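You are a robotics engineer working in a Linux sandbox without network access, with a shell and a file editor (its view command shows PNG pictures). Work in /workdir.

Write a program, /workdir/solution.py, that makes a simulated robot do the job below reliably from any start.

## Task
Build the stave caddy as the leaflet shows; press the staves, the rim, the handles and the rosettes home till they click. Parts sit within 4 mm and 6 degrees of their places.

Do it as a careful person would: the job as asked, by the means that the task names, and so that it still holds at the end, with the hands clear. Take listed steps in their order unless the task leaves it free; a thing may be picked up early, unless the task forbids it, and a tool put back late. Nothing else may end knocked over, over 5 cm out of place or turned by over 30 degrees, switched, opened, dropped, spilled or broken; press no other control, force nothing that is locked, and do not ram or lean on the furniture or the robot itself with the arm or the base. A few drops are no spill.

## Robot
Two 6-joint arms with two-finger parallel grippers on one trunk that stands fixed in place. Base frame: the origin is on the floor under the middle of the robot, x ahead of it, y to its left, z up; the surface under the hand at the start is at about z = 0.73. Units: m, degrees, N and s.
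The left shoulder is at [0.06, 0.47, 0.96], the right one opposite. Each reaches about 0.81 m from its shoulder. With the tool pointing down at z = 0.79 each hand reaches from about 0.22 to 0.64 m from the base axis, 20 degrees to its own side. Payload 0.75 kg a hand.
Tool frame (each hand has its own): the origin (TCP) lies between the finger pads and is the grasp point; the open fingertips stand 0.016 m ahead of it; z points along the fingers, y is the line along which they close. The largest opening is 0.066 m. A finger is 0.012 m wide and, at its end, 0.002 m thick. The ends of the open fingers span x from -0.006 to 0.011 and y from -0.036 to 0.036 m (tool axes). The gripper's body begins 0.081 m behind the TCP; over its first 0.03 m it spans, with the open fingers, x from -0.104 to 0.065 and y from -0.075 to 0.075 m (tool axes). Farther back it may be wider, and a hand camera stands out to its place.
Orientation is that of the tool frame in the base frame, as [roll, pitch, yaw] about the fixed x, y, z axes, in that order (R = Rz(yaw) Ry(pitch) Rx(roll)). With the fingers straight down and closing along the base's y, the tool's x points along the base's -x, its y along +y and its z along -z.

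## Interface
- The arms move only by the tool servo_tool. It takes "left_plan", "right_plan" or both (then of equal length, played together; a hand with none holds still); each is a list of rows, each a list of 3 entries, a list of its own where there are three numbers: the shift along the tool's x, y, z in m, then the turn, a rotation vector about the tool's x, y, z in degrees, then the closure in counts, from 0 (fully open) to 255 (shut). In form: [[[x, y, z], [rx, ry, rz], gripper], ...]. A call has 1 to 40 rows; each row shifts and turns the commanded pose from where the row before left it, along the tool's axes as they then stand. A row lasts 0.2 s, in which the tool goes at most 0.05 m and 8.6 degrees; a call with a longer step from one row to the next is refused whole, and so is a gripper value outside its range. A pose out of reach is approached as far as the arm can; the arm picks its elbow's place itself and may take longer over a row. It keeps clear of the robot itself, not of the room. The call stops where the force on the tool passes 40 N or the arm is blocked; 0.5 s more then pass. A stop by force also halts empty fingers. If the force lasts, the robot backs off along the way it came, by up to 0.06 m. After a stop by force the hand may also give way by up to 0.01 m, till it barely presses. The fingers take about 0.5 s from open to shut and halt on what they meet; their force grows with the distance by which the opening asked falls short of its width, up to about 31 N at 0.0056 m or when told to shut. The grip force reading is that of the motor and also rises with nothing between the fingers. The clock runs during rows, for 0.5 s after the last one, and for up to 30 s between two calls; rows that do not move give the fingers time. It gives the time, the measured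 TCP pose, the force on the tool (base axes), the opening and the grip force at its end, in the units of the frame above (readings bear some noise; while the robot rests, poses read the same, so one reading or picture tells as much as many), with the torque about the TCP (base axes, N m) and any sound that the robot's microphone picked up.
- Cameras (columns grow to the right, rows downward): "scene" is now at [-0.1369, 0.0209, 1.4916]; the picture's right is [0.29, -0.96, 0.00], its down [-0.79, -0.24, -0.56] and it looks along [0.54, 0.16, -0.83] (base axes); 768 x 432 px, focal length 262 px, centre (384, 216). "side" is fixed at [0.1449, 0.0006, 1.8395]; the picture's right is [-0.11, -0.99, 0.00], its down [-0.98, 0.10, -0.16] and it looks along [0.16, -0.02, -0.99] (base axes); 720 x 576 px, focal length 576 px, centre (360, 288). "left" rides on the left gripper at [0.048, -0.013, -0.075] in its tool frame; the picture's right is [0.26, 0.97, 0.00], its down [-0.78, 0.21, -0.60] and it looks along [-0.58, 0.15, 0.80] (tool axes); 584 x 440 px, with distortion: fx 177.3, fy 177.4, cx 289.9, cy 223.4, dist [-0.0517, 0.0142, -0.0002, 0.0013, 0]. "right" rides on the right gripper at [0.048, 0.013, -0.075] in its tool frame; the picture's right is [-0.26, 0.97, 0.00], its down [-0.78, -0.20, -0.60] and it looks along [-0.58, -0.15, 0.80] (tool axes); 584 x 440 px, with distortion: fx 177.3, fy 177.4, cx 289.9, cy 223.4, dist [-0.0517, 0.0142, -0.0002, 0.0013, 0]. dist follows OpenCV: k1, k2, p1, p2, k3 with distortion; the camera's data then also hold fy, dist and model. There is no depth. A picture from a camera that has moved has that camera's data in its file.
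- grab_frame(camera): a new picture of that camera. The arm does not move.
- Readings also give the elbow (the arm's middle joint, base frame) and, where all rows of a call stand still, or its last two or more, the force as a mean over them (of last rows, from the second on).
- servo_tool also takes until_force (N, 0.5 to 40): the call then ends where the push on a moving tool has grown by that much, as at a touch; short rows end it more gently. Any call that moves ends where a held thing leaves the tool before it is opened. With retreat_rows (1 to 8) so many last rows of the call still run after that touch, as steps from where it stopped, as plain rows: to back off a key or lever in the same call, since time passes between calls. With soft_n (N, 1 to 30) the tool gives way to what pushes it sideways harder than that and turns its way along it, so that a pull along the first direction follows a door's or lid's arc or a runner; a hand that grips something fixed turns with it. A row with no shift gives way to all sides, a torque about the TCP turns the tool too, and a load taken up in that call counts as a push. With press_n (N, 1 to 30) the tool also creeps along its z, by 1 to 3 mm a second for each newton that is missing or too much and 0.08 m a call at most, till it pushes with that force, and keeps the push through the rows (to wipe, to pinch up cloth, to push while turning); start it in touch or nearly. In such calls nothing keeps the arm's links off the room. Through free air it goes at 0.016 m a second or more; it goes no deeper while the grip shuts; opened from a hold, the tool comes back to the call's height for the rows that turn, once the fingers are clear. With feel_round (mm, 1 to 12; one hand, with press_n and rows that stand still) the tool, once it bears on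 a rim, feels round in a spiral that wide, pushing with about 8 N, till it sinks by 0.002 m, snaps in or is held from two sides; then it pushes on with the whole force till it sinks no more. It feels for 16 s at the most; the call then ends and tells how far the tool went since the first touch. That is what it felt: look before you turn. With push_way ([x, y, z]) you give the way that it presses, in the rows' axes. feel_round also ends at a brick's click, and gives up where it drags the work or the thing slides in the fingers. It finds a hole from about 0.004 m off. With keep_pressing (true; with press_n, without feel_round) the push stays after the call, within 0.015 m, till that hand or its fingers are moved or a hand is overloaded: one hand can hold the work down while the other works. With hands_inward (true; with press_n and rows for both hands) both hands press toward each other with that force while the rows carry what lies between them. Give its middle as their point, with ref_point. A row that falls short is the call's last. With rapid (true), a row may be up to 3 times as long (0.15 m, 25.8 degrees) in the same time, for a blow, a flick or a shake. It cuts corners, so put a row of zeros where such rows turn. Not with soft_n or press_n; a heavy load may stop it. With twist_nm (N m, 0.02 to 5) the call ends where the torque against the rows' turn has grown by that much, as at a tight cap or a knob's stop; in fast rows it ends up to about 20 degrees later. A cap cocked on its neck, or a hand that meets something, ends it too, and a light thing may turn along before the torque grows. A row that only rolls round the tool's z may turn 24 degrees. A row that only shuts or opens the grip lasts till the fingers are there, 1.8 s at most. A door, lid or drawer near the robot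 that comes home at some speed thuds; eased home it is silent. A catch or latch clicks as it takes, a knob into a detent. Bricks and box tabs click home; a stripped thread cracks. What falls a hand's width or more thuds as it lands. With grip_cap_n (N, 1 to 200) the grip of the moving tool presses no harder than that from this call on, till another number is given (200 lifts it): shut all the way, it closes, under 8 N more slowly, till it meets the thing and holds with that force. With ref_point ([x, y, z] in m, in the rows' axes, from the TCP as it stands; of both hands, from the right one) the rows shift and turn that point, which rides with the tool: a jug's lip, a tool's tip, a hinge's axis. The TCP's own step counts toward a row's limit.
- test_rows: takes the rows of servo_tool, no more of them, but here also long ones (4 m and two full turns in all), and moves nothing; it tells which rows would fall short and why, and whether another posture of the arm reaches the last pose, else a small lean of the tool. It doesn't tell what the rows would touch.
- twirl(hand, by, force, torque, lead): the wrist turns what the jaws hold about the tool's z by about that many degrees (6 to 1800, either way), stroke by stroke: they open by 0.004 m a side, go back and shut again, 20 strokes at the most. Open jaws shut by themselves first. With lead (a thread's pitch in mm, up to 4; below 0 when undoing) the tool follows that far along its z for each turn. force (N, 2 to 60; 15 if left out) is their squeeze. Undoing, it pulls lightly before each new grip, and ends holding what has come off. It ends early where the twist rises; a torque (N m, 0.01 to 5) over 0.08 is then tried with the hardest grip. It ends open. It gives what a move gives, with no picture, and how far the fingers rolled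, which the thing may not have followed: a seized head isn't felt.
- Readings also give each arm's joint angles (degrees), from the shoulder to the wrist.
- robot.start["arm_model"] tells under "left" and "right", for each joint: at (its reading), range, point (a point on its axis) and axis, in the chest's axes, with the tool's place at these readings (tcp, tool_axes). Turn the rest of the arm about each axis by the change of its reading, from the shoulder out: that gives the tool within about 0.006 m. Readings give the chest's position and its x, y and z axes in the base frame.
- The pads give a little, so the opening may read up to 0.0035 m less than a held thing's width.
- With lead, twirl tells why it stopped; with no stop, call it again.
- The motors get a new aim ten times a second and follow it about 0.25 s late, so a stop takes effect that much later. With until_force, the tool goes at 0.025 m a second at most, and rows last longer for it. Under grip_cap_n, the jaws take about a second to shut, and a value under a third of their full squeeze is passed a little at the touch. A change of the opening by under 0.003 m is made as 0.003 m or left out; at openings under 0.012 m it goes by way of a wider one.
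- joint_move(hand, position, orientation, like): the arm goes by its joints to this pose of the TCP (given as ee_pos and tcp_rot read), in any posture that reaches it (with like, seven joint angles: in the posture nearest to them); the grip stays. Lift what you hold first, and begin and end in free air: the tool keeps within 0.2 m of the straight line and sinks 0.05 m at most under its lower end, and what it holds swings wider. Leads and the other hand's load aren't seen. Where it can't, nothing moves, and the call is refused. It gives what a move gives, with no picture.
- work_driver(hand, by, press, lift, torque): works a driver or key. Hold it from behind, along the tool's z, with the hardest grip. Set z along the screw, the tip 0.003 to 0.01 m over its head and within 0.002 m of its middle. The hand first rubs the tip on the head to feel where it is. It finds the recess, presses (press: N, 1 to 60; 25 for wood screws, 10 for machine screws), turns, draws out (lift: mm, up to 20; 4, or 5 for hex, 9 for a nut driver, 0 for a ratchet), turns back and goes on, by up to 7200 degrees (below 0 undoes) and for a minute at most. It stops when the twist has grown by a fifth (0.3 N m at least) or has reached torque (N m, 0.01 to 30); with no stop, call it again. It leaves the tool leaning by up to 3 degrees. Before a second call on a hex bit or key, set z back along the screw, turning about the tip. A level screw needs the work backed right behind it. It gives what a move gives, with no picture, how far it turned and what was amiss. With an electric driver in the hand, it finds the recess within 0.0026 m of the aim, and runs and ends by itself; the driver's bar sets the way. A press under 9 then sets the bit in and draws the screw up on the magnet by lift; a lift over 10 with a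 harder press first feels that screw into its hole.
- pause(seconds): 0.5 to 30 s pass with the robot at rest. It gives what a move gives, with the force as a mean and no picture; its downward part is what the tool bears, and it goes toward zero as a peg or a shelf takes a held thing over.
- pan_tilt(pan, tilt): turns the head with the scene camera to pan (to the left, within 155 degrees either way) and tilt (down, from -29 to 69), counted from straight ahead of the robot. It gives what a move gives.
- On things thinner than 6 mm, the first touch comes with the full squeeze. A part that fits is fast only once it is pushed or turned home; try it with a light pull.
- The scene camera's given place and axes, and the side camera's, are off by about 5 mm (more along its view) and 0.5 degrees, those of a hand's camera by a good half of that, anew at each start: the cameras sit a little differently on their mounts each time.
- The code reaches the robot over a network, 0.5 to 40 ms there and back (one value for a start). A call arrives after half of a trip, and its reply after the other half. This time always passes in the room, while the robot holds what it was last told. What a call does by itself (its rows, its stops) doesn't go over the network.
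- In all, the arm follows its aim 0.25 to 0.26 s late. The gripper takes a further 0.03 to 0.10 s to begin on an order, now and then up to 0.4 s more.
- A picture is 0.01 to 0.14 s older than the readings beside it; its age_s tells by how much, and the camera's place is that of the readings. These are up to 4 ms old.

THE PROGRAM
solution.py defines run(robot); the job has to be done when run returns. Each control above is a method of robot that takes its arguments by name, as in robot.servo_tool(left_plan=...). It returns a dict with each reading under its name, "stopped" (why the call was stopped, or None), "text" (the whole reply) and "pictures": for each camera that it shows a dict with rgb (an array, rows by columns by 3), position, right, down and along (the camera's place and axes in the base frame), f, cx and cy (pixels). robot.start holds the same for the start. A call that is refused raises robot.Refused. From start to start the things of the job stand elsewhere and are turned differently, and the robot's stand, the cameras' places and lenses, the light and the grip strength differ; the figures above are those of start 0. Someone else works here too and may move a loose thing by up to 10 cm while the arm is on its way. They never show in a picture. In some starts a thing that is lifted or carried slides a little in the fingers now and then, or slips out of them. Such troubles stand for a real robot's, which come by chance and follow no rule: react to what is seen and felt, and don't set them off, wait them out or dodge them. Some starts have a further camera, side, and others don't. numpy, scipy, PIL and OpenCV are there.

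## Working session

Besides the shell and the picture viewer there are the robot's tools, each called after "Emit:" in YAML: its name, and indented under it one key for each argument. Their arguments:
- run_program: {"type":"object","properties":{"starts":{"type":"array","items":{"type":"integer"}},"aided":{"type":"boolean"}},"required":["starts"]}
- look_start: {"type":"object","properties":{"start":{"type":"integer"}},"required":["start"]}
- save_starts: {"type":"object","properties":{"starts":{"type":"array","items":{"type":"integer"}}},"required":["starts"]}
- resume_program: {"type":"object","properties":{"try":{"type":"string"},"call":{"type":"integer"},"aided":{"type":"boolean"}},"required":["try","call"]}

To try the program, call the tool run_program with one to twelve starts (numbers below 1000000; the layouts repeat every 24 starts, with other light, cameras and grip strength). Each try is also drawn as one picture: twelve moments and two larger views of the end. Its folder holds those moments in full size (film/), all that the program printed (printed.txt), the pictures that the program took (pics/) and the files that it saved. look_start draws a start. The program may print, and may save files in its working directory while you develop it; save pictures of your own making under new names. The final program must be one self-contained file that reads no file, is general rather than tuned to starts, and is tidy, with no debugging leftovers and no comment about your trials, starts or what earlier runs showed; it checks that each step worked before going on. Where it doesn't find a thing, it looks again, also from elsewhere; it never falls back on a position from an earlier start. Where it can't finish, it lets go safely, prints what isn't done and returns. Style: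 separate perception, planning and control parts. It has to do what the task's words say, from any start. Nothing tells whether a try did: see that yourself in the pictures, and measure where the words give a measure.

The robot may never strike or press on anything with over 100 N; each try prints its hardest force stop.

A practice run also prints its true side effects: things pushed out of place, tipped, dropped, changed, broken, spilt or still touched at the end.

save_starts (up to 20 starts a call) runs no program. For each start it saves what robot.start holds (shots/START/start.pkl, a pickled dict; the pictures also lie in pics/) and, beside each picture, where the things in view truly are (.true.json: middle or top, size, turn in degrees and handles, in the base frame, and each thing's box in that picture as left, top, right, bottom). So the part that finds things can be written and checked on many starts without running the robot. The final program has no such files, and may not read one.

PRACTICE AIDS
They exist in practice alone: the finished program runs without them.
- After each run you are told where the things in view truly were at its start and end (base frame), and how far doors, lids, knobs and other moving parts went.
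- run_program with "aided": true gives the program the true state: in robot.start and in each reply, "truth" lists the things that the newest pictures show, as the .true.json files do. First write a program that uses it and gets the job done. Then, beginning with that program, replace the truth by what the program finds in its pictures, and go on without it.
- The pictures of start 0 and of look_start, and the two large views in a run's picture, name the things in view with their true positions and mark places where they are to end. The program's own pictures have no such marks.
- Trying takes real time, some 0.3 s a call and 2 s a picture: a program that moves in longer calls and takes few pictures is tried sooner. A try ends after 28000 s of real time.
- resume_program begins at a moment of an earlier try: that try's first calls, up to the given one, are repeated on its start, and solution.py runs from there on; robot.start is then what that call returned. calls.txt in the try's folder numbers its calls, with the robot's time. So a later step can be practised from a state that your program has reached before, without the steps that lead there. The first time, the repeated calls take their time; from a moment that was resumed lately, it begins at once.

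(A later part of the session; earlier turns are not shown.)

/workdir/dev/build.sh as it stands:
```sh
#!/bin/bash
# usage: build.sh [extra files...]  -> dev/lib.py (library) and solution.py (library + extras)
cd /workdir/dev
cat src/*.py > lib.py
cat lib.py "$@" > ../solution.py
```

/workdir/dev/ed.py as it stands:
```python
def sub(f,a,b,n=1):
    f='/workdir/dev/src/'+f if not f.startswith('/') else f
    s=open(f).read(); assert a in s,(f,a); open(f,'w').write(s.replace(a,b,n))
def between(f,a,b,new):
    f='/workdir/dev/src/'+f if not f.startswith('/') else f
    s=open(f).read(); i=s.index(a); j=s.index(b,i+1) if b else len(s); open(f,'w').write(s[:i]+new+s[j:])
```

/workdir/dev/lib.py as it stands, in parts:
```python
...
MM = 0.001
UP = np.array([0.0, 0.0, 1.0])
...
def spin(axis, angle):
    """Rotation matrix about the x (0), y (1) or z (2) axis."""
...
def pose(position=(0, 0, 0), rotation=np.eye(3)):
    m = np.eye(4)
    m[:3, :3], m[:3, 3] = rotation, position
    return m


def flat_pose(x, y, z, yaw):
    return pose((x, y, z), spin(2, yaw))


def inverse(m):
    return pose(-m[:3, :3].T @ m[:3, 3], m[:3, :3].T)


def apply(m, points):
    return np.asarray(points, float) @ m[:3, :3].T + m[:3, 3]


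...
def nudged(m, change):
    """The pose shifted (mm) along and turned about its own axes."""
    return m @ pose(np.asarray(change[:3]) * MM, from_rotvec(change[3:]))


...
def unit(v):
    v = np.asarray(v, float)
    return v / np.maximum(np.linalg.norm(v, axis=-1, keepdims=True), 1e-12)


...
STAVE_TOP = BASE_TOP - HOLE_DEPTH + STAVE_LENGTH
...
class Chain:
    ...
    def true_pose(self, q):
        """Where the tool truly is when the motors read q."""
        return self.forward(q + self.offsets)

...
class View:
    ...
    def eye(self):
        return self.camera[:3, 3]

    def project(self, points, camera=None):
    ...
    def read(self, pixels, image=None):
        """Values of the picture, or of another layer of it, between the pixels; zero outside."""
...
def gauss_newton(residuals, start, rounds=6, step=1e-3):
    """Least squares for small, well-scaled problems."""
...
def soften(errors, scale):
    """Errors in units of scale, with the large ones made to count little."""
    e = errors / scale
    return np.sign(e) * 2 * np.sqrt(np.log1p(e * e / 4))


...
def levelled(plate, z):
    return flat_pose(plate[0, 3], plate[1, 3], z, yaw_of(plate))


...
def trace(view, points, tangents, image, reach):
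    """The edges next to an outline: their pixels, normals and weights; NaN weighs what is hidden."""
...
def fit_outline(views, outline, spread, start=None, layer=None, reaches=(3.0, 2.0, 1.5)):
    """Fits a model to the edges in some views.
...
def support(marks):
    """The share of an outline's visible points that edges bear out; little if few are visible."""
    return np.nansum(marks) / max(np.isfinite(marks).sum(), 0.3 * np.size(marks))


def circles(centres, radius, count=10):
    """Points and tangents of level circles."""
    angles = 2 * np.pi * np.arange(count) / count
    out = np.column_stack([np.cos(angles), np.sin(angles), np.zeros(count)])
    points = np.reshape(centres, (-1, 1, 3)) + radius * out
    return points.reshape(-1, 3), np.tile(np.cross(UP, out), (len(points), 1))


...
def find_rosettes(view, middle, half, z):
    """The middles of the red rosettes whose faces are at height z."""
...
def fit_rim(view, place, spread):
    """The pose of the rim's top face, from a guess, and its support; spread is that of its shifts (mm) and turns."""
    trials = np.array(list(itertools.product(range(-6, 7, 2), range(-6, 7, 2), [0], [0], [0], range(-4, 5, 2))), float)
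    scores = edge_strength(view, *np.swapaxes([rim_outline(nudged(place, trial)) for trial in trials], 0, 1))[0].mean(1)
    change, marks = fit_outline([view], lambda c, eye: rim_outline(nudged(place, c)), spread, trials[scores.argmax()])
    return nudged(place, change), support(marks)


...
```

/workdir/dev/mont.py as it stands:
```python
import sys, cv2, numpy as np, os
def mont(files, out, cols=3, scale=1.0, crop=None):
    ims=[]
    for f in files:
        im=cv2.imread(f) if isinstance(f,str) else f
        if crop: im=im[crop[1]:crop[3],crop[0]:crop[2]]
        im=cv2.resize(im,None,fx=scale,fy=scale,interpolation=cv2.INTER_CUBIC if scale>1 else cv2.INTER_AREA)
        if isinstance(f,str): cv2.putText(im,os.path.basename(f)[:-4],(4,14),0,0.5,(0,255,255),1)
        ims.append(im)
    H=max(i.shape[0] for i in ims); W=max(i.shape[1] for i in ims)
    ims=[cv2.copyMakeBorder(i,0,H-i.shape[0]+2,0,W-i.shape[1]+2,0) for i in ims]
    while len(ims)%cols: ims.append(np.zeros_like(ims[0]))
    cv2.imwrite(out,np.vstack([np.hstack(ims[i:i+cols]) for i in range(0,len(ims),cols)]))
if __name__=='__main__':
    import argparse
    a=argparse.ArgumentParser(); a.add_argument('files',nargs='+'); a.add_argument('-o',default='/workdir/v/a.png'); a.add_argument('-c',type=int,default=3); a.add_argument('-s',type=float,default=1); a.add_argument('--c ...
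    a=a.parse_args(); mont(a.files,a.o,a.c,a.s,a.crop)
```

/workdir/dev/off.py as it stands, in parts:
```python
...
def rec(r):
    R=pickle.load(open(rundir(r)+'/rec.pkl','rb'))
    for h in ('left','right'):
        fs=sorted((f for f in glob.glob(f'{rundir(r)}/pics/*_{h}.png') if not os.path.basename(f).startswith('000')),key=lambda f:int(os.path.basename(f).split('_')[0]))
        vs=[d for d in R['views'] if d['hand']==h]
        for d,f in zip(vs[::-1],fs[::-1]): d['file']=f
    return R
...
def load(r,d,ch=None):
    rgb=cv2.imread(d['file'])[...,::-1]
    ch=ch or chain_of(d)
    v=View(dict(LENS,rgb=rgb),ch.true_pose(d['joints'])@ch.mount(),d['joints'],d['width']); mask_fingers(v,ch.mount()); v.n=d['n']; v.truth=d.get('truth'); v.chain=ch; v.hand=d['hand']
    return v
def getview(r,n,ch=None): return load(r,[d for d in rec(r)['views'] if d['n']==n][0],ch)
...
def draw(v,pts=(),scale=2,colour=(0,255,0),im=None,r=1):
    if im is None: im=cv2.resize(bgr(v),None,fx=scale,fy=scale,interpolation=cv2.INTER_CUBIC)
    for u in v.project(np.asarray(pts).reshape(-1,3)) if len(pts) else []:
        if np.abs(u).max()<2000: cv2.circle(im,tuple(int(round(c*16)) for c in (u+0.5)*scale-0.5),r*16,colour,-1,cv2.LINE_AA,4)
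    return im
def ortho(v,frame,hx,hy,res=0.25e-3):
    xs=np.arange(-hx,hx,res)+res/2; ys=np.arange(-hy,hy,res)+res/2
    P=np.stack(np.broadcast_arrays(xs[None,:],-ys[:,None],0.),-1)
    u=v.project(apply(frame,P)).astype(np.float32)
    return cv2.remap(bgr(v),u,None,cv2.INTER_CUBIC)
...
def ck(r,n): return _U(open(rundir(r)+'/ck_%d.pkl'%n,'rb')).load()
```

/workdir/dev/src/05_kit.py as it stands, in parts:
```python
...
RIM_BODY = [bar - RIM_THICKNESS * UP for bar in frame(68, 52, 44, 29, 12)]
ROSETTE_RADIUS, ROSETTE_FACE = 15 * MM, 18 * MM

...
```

View /workdir/v/b.png

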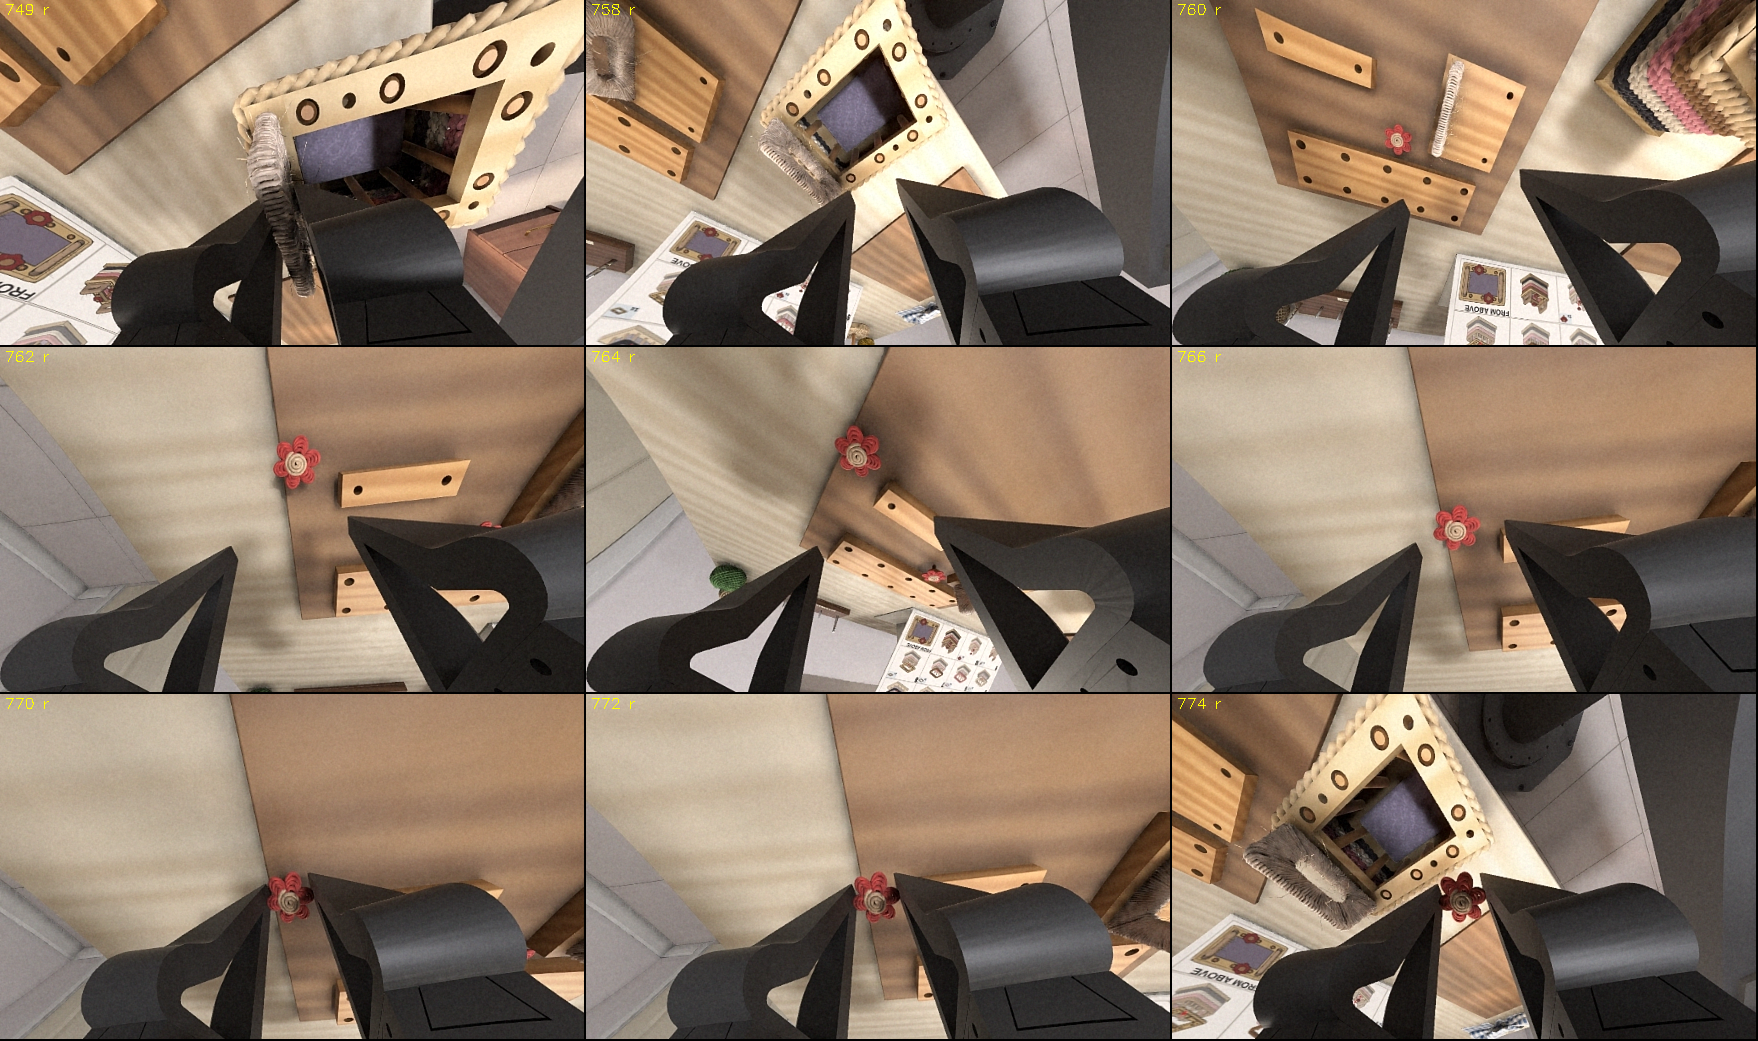

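View /workdir/v/a.png

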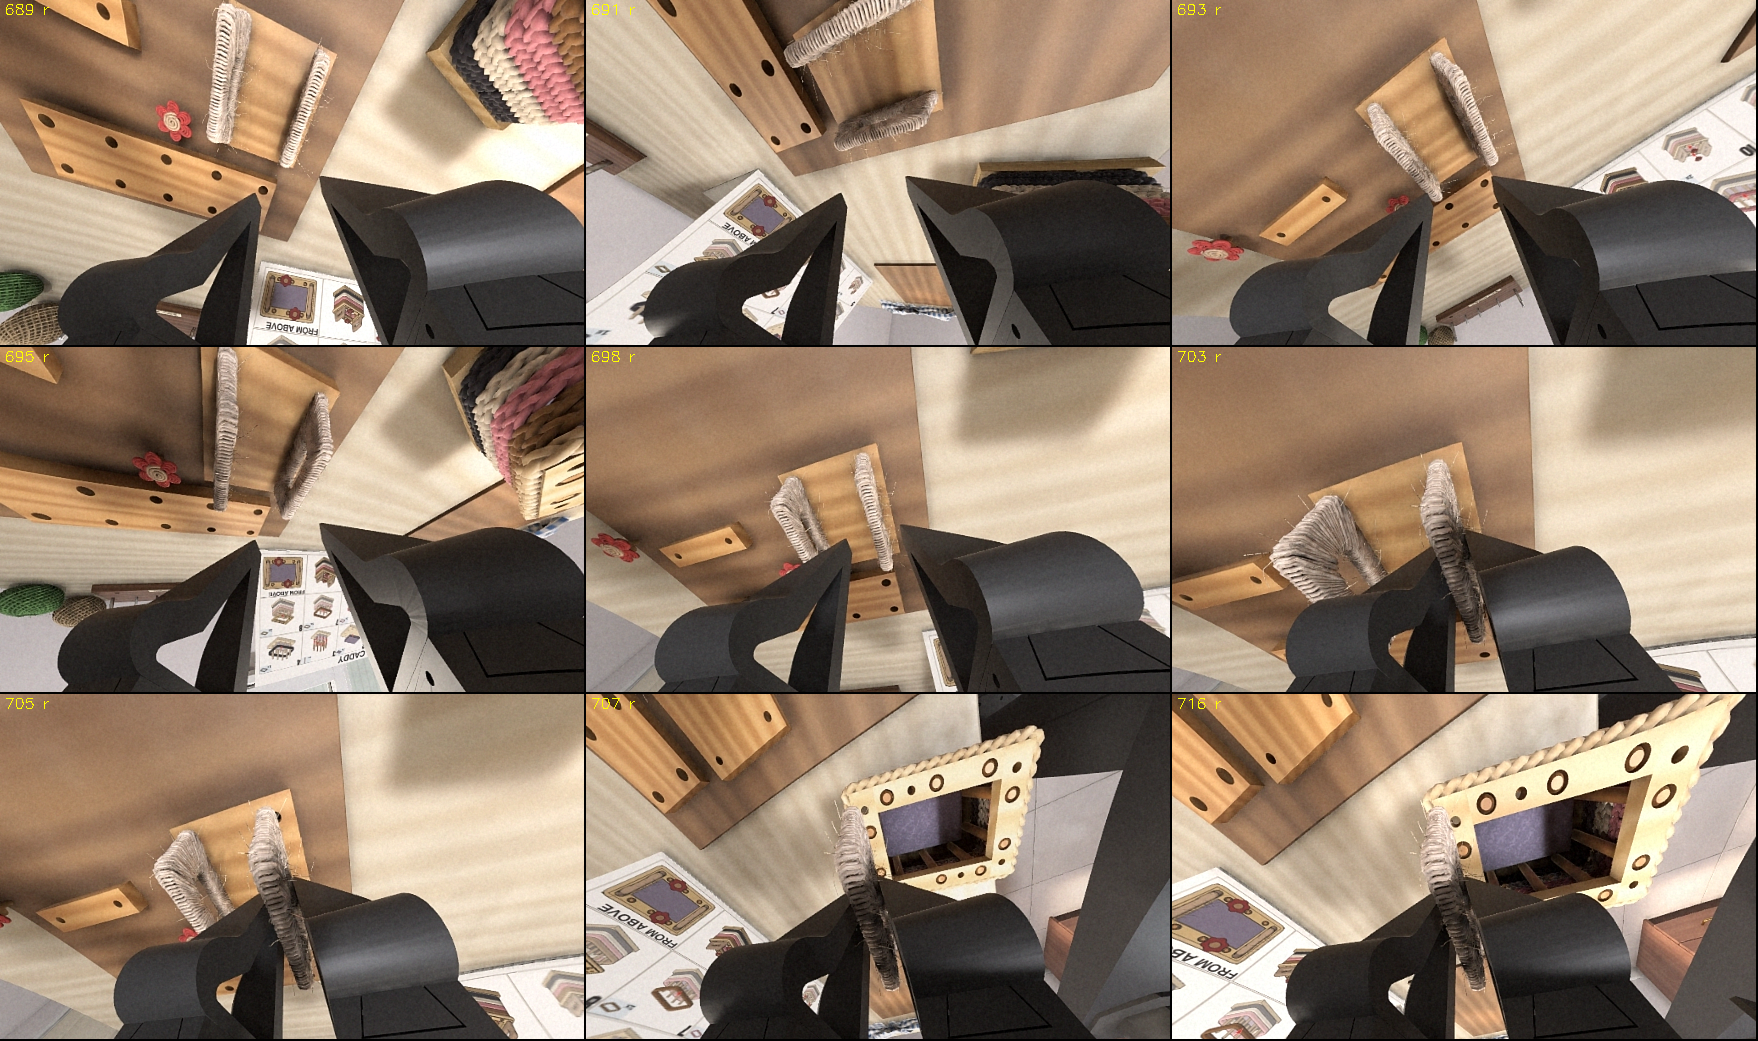

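```bash
cd /workdir/dev; python - <<'E'
from off import *
R=rec('038')
j=ck('037_start5',717); ch=j.right.chain
for n in R['notes']:
    if n[0]=='send' and n[2]=='right' and n[1]<748:
        _,k,_,aims,aim,joints,goal,trail,trails,_,F,w=n
        print(k,len(aims),'q',joints,'q-goal',joints-goal,'aim-q',aim-joints,'F',F)
print(R['calls'][3][3]['text'])
E
```

```text
719 1 q [ 51.24  51.41  45.69  -2.26  83.29 -27.91] q-goal [-0.43 -0.25 -0.17 -0.02 -0.04 -0.02] aim-q [ 1.59 -1.92  0.05  0.29 -0.1   0.23] F [7.5 3.  2.4]
720 1 q [ 51.27  51.25  46.38  -2.18  82.81 -27.77] q-goal [-0.39 -0.41  0.52  0.07 -0.51  0.12] aim-q [ 1.71 -0.19 -0.58  0.22  0.44  0.11] F [ 4.4 -0.9  5.2]
721 1 q [ 51.34  51.66  45.61  -2.54  83.65 -27.79] q-goal [-0.32 -0.   -0.25 -0.3   0.33  0.11] aim-q [ 1.77 -0.46 -0.49  0.21 -0.33 -0.55] F [-0.5 -6.   1.3]
722 1 q [ 51.35  51.7   45.63  -2.54  83.37 -27.88] q-goal [-0.32  0.04 -0.24 -0.3   0.05  0.02] aim-q [ 1.88 -0.49 -0.    0.58 -0.17 -0.5 ] F [ 4.3 -3.4  3.9]
723 1 q [ 51.33  51.81  45.44  -2.46  83.72 -27.91] q-goal [-0.34  0.15 -0.43 -0.21  0.4  -0.02] aim-q [ 2.01 -1.07  0.27  0.6  -0.55 -0.49] F [ 0.8 -6.6  1.6]
724 3 q [ 51.33  51.54  46.55  -2.17  82.12 -27.99] q-goal [-0.34 -0.43 -0.06  0.07 -0.15 -0.1 ] aim-q [ 2.13 -0.02  0.05  0.39  0.01 -0.39] F [ 5.8 -0.4 11.3]
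725 4 q [ 51.36  51.56  46.56  -2.18  82.32 -27.96] q-goal [-0.31 -0.2   0.43  0.06 -0.64 -0.07] aim-q [ 2.1  -1.02 -0.56  0.38  0.54 -0.42] F [7.8 2.2 3.8]
726 2 q [ 51.33  51.47  46.64  -2.05  82.72 -28.02] q-goal [-0.34 -0.3   0.5   0.19 -0.21 -0.12] aim-q [ 2.24 -0.48 -0.33  0.42  0.23 -0.36] F [ 4.  -3.1  3.8]
727 2 q [ 51.34  51.49  46.67  -2.01  82.81 -28.01] q-goal [-0.33 -0.27  0.57  0.23 -0.18 -0.12] aim-q [ 2.33 -0.09 -0.16  0.53  0.08 -0.37] F [ 4.3 -2.9  6.8]
728 2 q [ 51.33  51.42  46.81  -1.97  82.66 -28.02] q-goal [-0.34 -0.34  0.71  0.28 -0.33 -0.13] aim-q [ 0.83 -1.2  -0.47  0.12  0.03 -0.13] F [5.1 3.6 4.4]
729 1 q [ 51.44  51.31  46.83  -2.59  82.87 -27.65] q-goal [-0.23  0.3  -0.26 -0.35  0.13  0.24] aim-q [ 2.02 -2.38  0.25  0.22 -0.25 -0.04] F [ 7.4  3.3 -1. ]
730 1 q [ 51.45  50.81  47.45  -2.6   83.22 -27.54] q-goal [-0.22 -0.21  0.35 -0.36  0.48  0.35] aim-q [ 2.09 -1.97 -0.26  0.81 -0.62 -0.84] F [ 2.7 -4.8 -2.3]
731 1 q [ 51.41  51.26  46.63  -2.22  82.64 -27.82] q-goal [-0.26  0.24 -0.47  0.02 -0.1   0.07] aim-q [ 2.21 -0.7  -0.18  0.56 -0.21 -0.69] F [ 0.7 -7.   1.9]
732 1 q [ 51.42  50.86  47.45  -2.05  82.31 -27.81] q-goal [-0.24 -0.15  0.35  0.2  -0.42  0.08] aim-q [ 2.28 -1.96 -0.39  0.37  0.26 -0.72] F [ 5.8 -0.2 -1.8]
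733 1 q [ 51.43  50.92  47.23  -2.41  82.5  -27.87] q-goal [-0.23 -0.1   0.13 -0.17 -0.23  0.03] aim-q [ 2.36 -0.44 -0.62  0.15  0.22 -0.69] F [ 1.9 -4.8  2.3]
734 3 q [ 51.44  51.04  47.47  -2.04  81.66 -27.98] q-goal [-0.23 -0.3  -0.36  0.2  -0.02 -0.08] aim-q [ 2.43 -0.21  0.19  0.37 -0.25 -0.61] F [ 2.5 -5.6  5.9]
735 4 q [ 51.47  50.98  47.69  -1.96  82.   -27.96] q-goal [-0.19 -0.13  0.36  0.28 -0.41 -0.07] aim-q [ 2.4  -1.06 -0.37  0.28  0.48 -0.63] F [7.6 1.7 2.6]
736 2 q [ 51.46  50.69  48.24  -1.96  81.51 -27.96] q-goal [-0.21 -0.45  0.86  0.29 -0.82 -0.07] aim-q [ 2.45 -0.32 -0.38  0.33  0.58 -0.62] F [9.3 3.1 8.6]
737 2 q [ 51.44  50.7   48.02  -2.    81.8  -27.98] q-goal [-0.23 -0.43  0.64  0.24 -0.53 -0.09] aim-q [ 1.04 -1.29 -0.13  0.36 -0.39 -0.26] F [ 0.2 -3.4  0. ]
738 1 q [ 51.45  52.13  45.12  -2.5   83.81 -27.89] q-goal [-0.22 -0.2   0.54 -0.26 -0.13  0.  ] aim-q [ 2.42 -0.31 -1.07  0.31  0.2   0.12] F [-0.6 -8.6  1.2]
739 1 q [ 51.47  52.28  44.83  -2.55  84.03 -27.88] q-goal [-0.2  -0.05  0.25 -0.31  0.1   0.02] aim-q [ 2.49 -0.39 -0.97  0.88  0.02  0.1 ] F [ 1.  -7.2  0.5]
740 1 q [ 51.47  52.37  44.66  -2.46  83.93 -27.88] q-goal [-0.2   0.04  0.08 -0.21 -0.    0.01] aim-q [ 2.56 -0.45 -0.89  0.89 -0.27  0.09] F [ 1.9 -9.   0.1]
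741 1 q [ 51.51  52.39  44.49  -2.31  83.6  -27.75] q-goal [-0.16  0.06 -0.09 -0.06 -0.33  0.14] aim-q [ 2.59 -1.14 -0.75  0.82  0.06 -0.05] F [ 5.8 -3.   1.2]
742 1 q [ 51.54  52.25  44.83  -2.05  83.77 -27.75] q-goal [-0.13 -0.08  0.24  0.2  -0.16  0.14] aim-q [ 2.61 -1.67 -0.4   0.59  0.24 -0.82] F [ 6.1 -2.4 -0.1]
743 3 q [ 51.52  52.27  45.12  -2.12  82.5  -28.13] q-goal [-0.15 -0.36 -0.23  0.13 -0.36 -0.23] aim-q [ 2.68 -0.06 -0.01  0.01  0.09 -0.49] F [ 4.1 -2.   7. ]
744 4 q [ 51.59  52.28  45.02  -2.36  83.27 -28.05] q-goal [-0.08 -0.14  0.19 -0.12 -0.34 -0.15] aim-q [ 2.6  -1.07 -0.47  0.24  0.48 -0.57] F [8.4 3.1 3. ]
745 2 q [ 51.62  52.26  45.13  -2.37  83.4  -28.01] q-goal [-0.04 -0.14  0.35 -0.12 -0.27 -0.12] aim-q [ 2.62 -0.62 -0.35  0.32  0.52 -0.61] F [ 7.  -0.2  2.5]
746 2 q [ 51.64  52.2   45.63  -2.28  83.   -28.09] q-goal [-0.03 -0.22  0.8  -0.04 -0.6  -0.2 ] aim-q [ 2.64 -0.12 -0.29  0.28  0.5  -0.53] F [ 2.9 -3.   5.1]
747 2 q [ 51.71  52.93  45.99  -2.16  82.31 -28.1 ] q-goal [ 0.04  0.43  0.94  0.08 -0.99 -0.21] aim-q [ 2.58  1.3   0.12  0.18  0.68 -0.52] F [ 5.2 -2.2 16.3]
time_s: 1194.0
left_ee_pos: [0.3749, 0.0221, 0.9298]
left_tcp_rot: [176.7, 46.1, 120.5]
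left_wrist_force: [-2.8, 3.4, -1.1]
left_torque: [-0.02, -0.04, 0.14]
left_width: 0.066
left_finger_force: 0.1
left_joint angles: [54.8, 17.9, 0.0, 104.1, 0.7, 11.8, -4.0]
left_elbow: [0.146, 0.3481, 1.2269]
right_ee_pos: [0.421, -0.0328, 0.8618]
right_tcp_rot: [-178.2, -2.0, -100.6]
right_wrist_force: [-0.5, -6.0, 1.3]
right_torque: [0.38, 0.28, -0.29]
right_width: 0.0065
right_finger_force: 33.2
right_joint angles: [51.3, 51.8, 0.0, 45.3, -2.5, 83.8, -27.9]
right_elbow: [0.2302, -0.2569, 1.099]
right joints allow a turn about the tool's z of: [200.0, -140.0]
chest position: [0.0, 0.0, 0.96]
chest axes: [[1.0, 0.0, 0.0], [0.0, 1.0, 0.0], [0.0, 0.0, 1.0]]
head pan, tilt: [-5.0, 44.1]
```

```bash
cd /workdir/dev; cat > h1.py <<'E'
from off import *
j=ck('037_start5',717)
base=levelled(j.places['base'],STAVE_TOP)
ims=[]
for n in (750,752,755,758,774):
    v=getview('038',n)
    rim,s=fit_rim(v,base,(3,3,2,0.5,0.5,2))
    seat=max((rim@flat_pose(x,0,0,90) for x in (0.054,-0.054)),key=lambda p:p[0,3])
    e=apply(inverse(seat),v.eye); print(n,s,(rim-base)[:3,3]*1000,'eye',e*1000)
    if n in (752,755,758,774):
        F=seat@pose((0,0,0.02),spin(0,90))
        im=ortho(v,F,0.055,0.04,0.2e-3)
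        for x in range(-50,51,10): cv2.line(im,(int((x+55)*5),0),(int((x+55)*5),400),(0,255,0) if x else (0,0,255),1)
        for z in range(-10,61,10): cv2.line(im,(0,int((60-z)*5)),(550,int((60-z)*5)),(0,255,0) if z else (0,0,255),1)
        ims.append(im)
mont(ims,'/workdir/v/a.png',2,1.0)
E
python h1.py
```

```text
750 0.2791898870743768 [-2.74 -4.16  2.54] eye [-108.94 -115.07  114.34]
752 0.2605678013392857 [ 1.   -4.06  0.75] eye [-109.35 -110.54  119.37]
755 0.39133961995442706 [ 4.19 -5.08  1.99] eye [-103.84 -127.95  115.75]
758 0.8948520725056276 [-1.22 -1.08 -0.28] eye [ 17.49 -83.45 171.35]
774 0.8502060195146981 [-1.19 -0.9   0.14] eye [  -5.42 -116.55  139.5 ]
```

View /workdir/v/a.png

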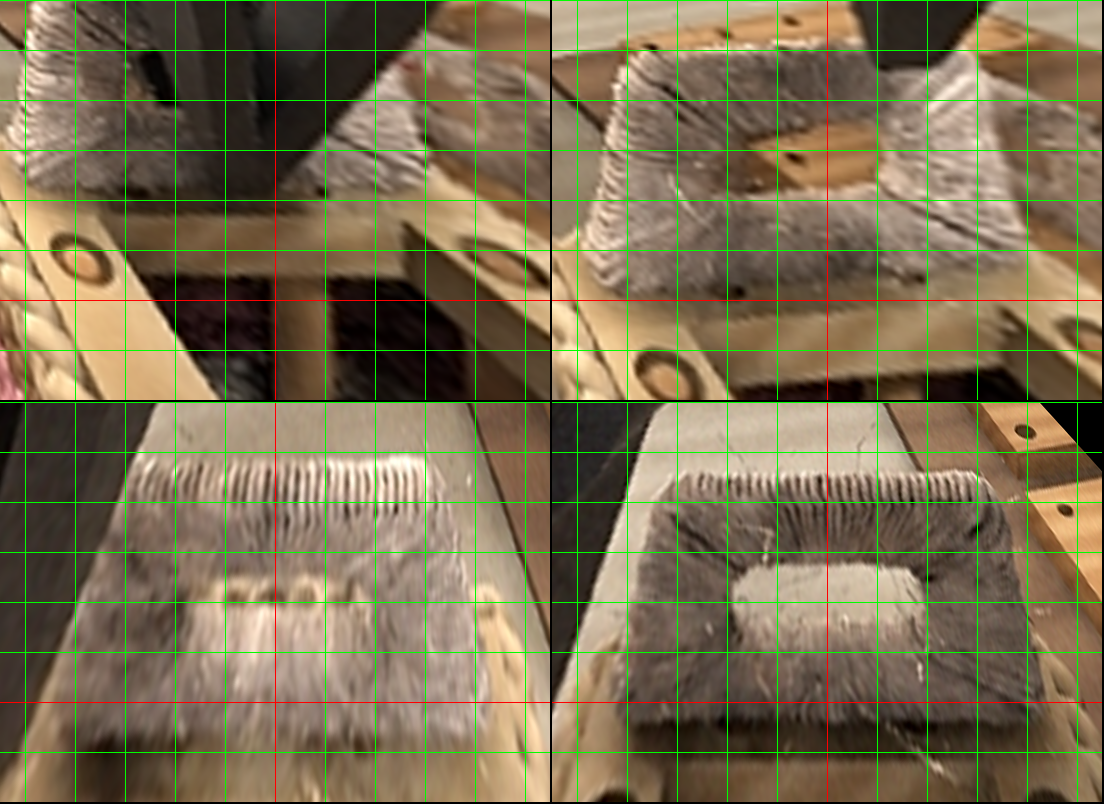

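```bash
cd /workdir/dev; cat > src/47_handle.py <<'E'


def handle_outline(place, eye, corners=HANDLE_CORNERS, radius=HANDLE_RADIUS):
    """Points and tangents of a handle's outer outline, as seen from the eye."""
    corners = apply(place, corners)
    bars = np.roll(corners, -1, 0) - corners
    rays = unit(corners - eye)
    facing = np.sign((eye - place[:3, 3]) @ place[:3, 1])
    sides = facing * unit(np.cross(bars, rays))
    straight = (corners + radius * sides)[:, None] + np.linspace(0.05, 0.95, 12)[:, None] * bars[:, None]
    before = np.roll(sides, 1, 0)
    onward = -facing * np.cross(rays, before)
    bends = np.arccos(np.clip((before * sides).sum(1), -1, 1))[:, None, None] * np.linspace(0.2, 0.8, 4)[:, None]
    outward = np.cos(bends) * before[:, None] + np.sin(bends) * onward[:, None]
    points = np.concatenate([straight, corners[:, None] + radius * outward], 1)
    tangents = np.concatenate([np.broadcast_to(unit(bars)[:, None], straight.shape), np.cross(rays[:, None], outward)], 1)
    return points.reshape(-1, 3), tangents.reshape(-1, 3)
E
python - <<'E'
from ed import *
sub('05_kit.py','ROSETTE_RADIUS,','''HANDLE_CORNERS = np.array([(39, 0, 4), (29, 0, 39), (-29, 0, 39), (-39, 0, 4)]) * MM
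HANDLE_RADIUS, HANDLE_PEG = 4.5 * MM, 10 * MM
ROSETTE_RADIUS,''')
E
./build.sh; cat > h2.py <<'E'
from off import *
j=ck('037_start5',717)
rack=j.places['rack']; base=levelled(j.places['base'],STAVE_TOP)
items=[]
for n in (689,691,693,695,698):
    v=getview('037',n)
    for y in (0.110,0.054): items.append((v,rack@flat_pose(-0.103,y,0.0145,0)))
for n in (758,774):
    v=getview('038',n); rim,s=fit_rim(v,base,(3,3,2,0.5,0.5,2))
    items.append((v,max((rim@flat_pose(x,0,0,90) for x in (0.054,-0.054)),key=lambda p:p[0,3])))
for r,n in (('037',705),('037',707),('037',716)):
    v=getview(r,n); v.free[:]=1; items.append((v,v.chain.true_pose(v.joints)@j.right.load@pose((0,0,0.0045))))
ims={}
for v,H in items:
    P,T=handle_outline(H,v.eye)
    ims[v.n]=draw(v,P,scale=3,im=ims.get(v.n)); u=v.project(H[:3,3]+0.02*UP)*3; v.u=u
out=[]
for n,im in ims.items():
    v=[v for v,_ in items if v.n==n][0]; x,y=np.clip(v.u.astype(int),(220,260),(1500,1000)); out.append(im[y-260:y+260,x-220:x+220].copy())
mont(out,'/workdir/v/a.png',5,0.8)
E
python h2.py
```

```text
(no output)
```

View /workdir/v/a.png

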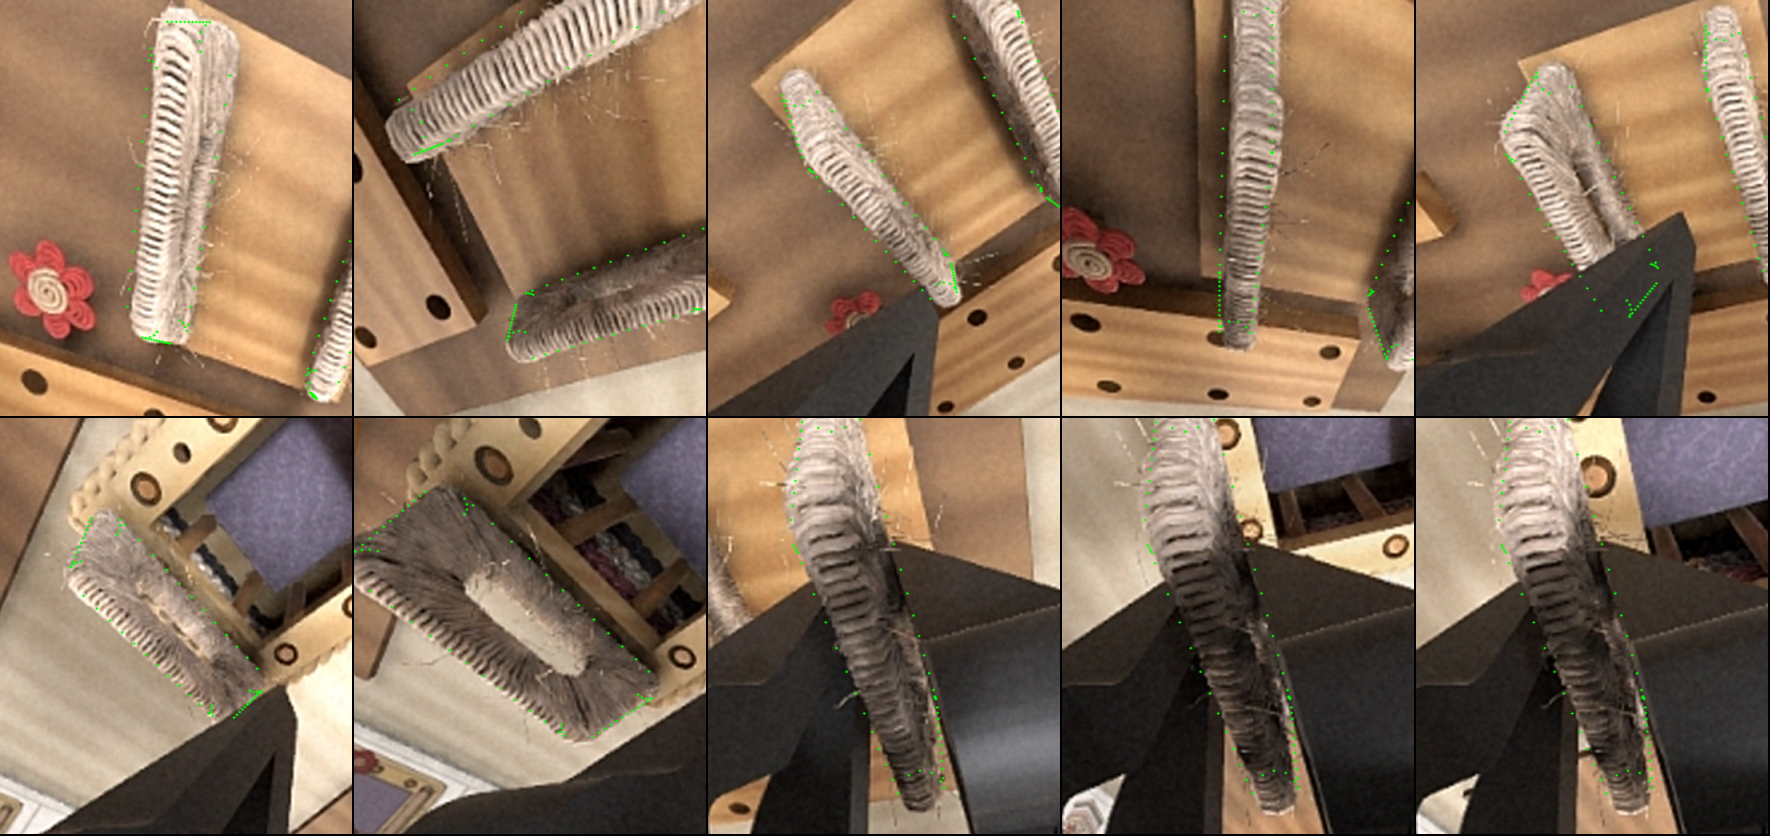

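```bash
cd /workdir/dev; sed -i 's/facing = np.sign((eye - place\[:3, 3\]) @ place\[:3, 1\])/facing = np.sign((place[:3, 3] - eye) @ place[:3, 1])/' src/47_handle.py; ./build.sh; cat > h3.py <<'E'
exec(open('h2.py').read().split('ims={}')[0])
def shape(p): return np.array([(39+p[0],0,4+p[1]),(29+p[2],0,39+p[3]),(-29-p[2],0,39+p[3]),(-39-p[0],0,4+p[1])])*MM,(4.5+p[4])*MM
p=np.zeros(5); D=np.zeros((len(items),3))
def Hn(i,d): return nudged(items[i][1],(d[0],d[1],0,0,0,d[2]))
for reach in (4,3,2,2):
    tr=[trace(v,*handle_outline(Hn(i,D[i]),v.eye,*shape(p)),v.rgb,reach) for i,(v,H) in enumerate(items)]
    def res(x):
        p=x[:5]; D=x[5:].reshape(-1,3); out=[x[:5]/5,D.ravel()/1.5]
        for i,((v,H),(e,nn,w)) in enumerate(zip(items,tr)):
            m=((v.project(handle_outline(Hn(i,D[i]),v.eye,*shape(p))[0])-e)*nn).sum(1)
            out.append(soften(m,0.25*reach)*np.nan_to_num(w))
        return np.concatenate(out)
    x=gauss_newton(res,np.r_[p,D.ravel()],3); p=x[:5]; D=x[5:].reshape(-1,3); print(p)
print(shape(p)[0]*1000,shape(p)[1]*1000); print(np.c_[[v.n for v,_ in items],D])
ims={}
for i,(v,H) in enumerate(items):
    P,T=handle_outline(Hn(i,D[i]),v.eye,*shape(p))
    ims[v.n]=draw(v,P,scale=3,im=ims.get(v.n)); u=v.project(H[:3,3]+0.02*UP)*3; v.u=u
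out=[]
for n,im in ims.items():
    v=[v for v,_ in items if v.n==n][0]; x,y=np.clip(v.u.astype(int),(220,330),(1500,1000)); out.append(im[y-330:y+300,x-220:x+220].copy())
mont(out,'/workdir/v/a.png',5,0.7)
E
python h3.py
```

```text
[ 0.13 -0.3   0.59 -0.08  0.14]
[ 0.39 -0.7   0.85 -0.26  0.19]
[ 0.53 -0.66  0.98 -0.21  0.22]
[ 0.78 -0.72  1.1  -0.41  0.21]
[[ 39.78   0.     3.28]
 [ 30.1    0.    38.59]
 [-30.1    0.    38.59]
 [-39.78   0.     3.28]] 4.710786657880807
[[689.     1.53   0.83  -0.01]
 [689.     1.    -0.2    1.3 ]
 [691.    -2.22  -0.07  -2.29]
 [691.    -1.45   0.06   0.15]
 [693.    -0.38  -0.13  -1.74]
 [693.     1.25   0.36  -1.31]
 [695.     0.49   2.55  -0.63]
 [695.     1.63   1.31  -0.13]
 [698.     0.16   1.17  -0.56]
 [698.     1.7   -2.4   -0.6 ]
 [758.    -0.26   1.17  -1.12]
 [774.     0.36   0.48  -1.62]
 [705.     0.61   0.03  -0.12]
 [707.    -0.3   -0.3   -0.54]
 [716.    -0.03  -0.25  -0.59]]
```

View /workdir/v/a.png

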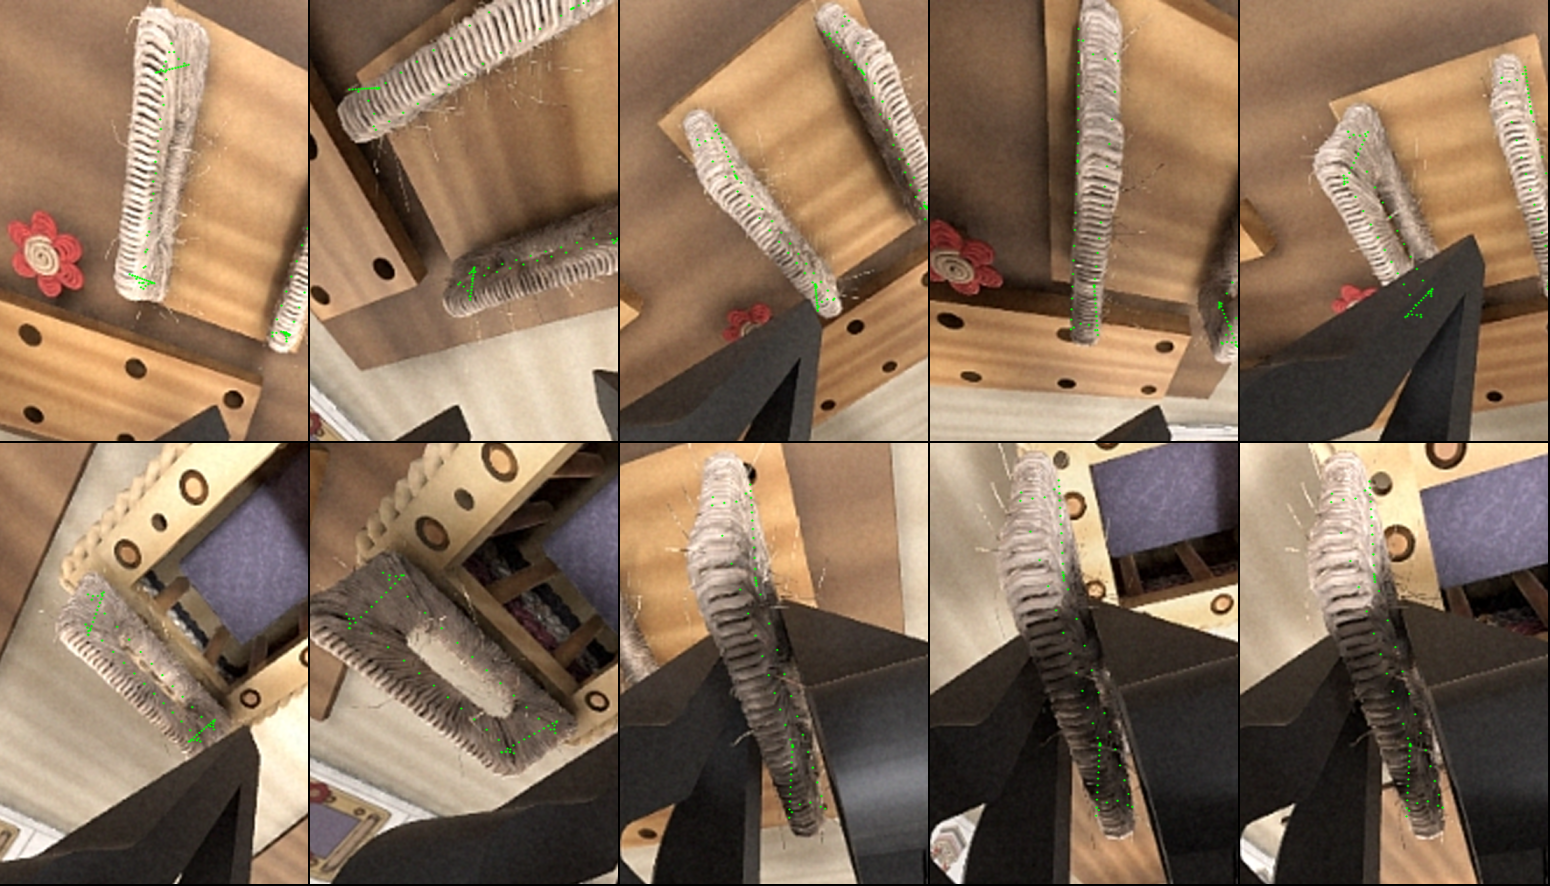

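```bash
cd /workdir/dev; sed -i 's/facing = np.sign((place\[:3, 3\] - eye) @ place\[:3, 1\])/facing = np.sign((eye - place[:3, 3]) @ place[:3, 1])/; s/onward = -facing \* np.cross(rays, before)/onward = facing * np.cross(rays, before)/' src/47_handle.py; ./build.sh; python h3.py
```

```text
[ 0.49 -1.46  1.   -1.64 -0.16]
[ 0.72 -2.08  1.36 -1.82 -0.3 ]
[ 0.82 -2.64  1.63 -2.08 -0.33]
[ 0.81 -2.96  1.81 -2.28 -0.3 ]
[[ 39.81   0.     1.04]
 [ 30.81   0.    36.72]
 [-30.81   0.    36.72]
 [-39.81   0.     1.04]] 4.195136139286091
[[689.     0.57   0.8   -1.06]
 [689.    -0.51   0.48  -0.24]
 [691.     0.21   1.15  -0.8 ]
 [691.     0.28   0.92   1.58]
 [693.     0.93   0.78  -0.52]
 [693.     1.54   0.01   0.98]
 [695.     1.75   1.83  -1.53]
 [695.     0.5    1.53  -0.48]
 [698.     0.54  -0.09   0.54]
 [698.     0.43  -1.15   0.12]
 [758.    -0.66   1.27   0.32]
 [774.     0.19   2.28   0.48]
 [705.     0.76  -0.62  -0.32]
 [707.     0.78  -0.62  -0.27]
 [716.     0.97  -0.45  -0.67]]
```

View /workdir/v/a.png

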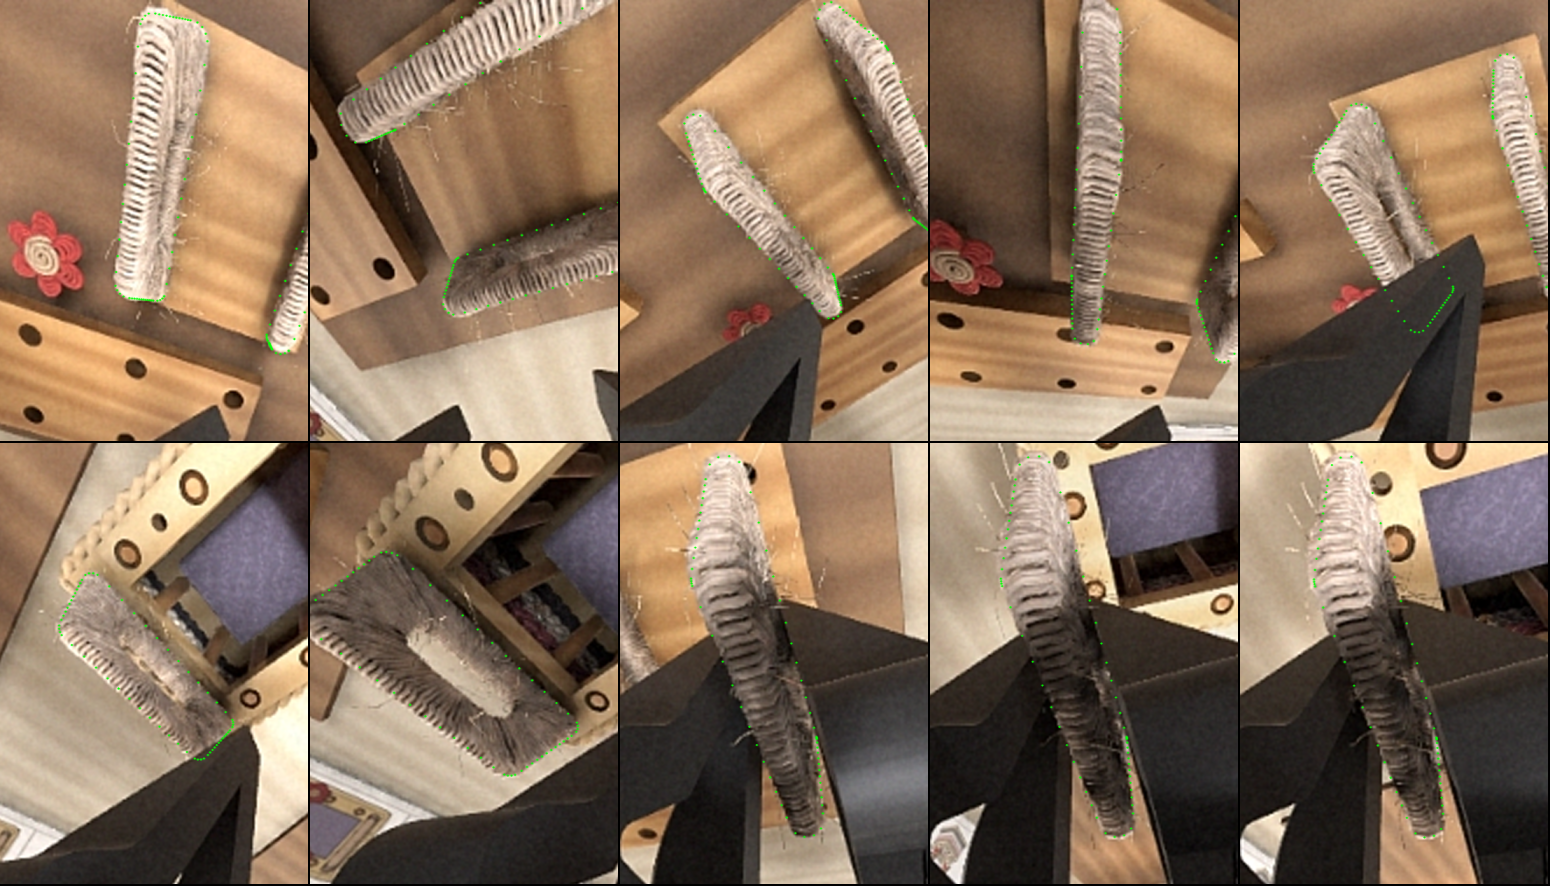

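```bash
cd /workdir/dev; python - <<'E'
from ed import *
sub('05_kit.py','(39, 0, 4), (29, 0, 39), (-29, 0, 39), (-39, 0, 4)','(39.8, 0, 3.3), (30.8, 0, 39), (-30.8, 0, 39), (-39.8, 0, 3.3)')
sub('05_kit.py','HANDLE_RADIUS, HANDLE_PEG = 4.5 * MM, 10 * MM','HANDLE_RADIUS, HANDLE_PEG = 4.2 * MM, 9 * MM')
E
./build.sh; cat > r1.py <<'E'
from off import *
V=[getview('038',n) for n in (762,764,766,770)]
for v in V: v.free[:]=1
face=find_rosettes(V[0],(0.47,-0.42),0.05,0.756)[0]
for vs in (V[:3],V):
    c,m=fit_outline(vs[:3],lambda c,eye: circles(face+c[:3]*MM,(6.5+c[3])*MM,24),(3,3,5,2),layer=redness,reaches=(4,3,2)); print(face,c,support(m))
ims=[]
F=pose(face+c[:3]*MM)
for v in V:
    im=ortho(v,F,0.02,0.02,0.1e-3)
    for r in (6.5+c[3],15): cv2.circle(im,(200,200),int(r*10),(0,255,0),1)
    ims.append(im)
for n in (772,774):
    v=getview('038',n); T=v.chain.true_pose(v.joints)@inverse(V[3].chain.true_pose(V[3].joints))@F
    im=ortho(v,T,0.02,0.02,0.1e-3)
    for r in (6.5+c[3],15): cv2.circle(im,(200,200),int(r*10),(0,255,0),1)
    ims.append(im)
print((inverse(V[3].chain.true_pose(V[3].joints))@F)[:3,3]*1000)
for n in (689,695):
    v=getview('037',n); f=find_rosettes(v,(0.47,-0.25),0.15,0.756); print(f); ims.append(ortho(v,pose(f[0]),0.02,0.02,0.1e-3))
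mont(ims,'/workdir/v/a.png',4,0.9)
E
python r1.py
```

```text
[ 0.47 -0.42  0.76] [0.17 0.35 4.16 0.63] 0.8333333333333334
[ 0.47 -0.42  0.76] [0.17 0.35 4.16 0.63] 0.8333333333333334
[ 0.29 -1.64  3.54]
[array([ 0.54, -0.27,  0.76])]
[array([ 0.54, -0.27,  0.76])]
```

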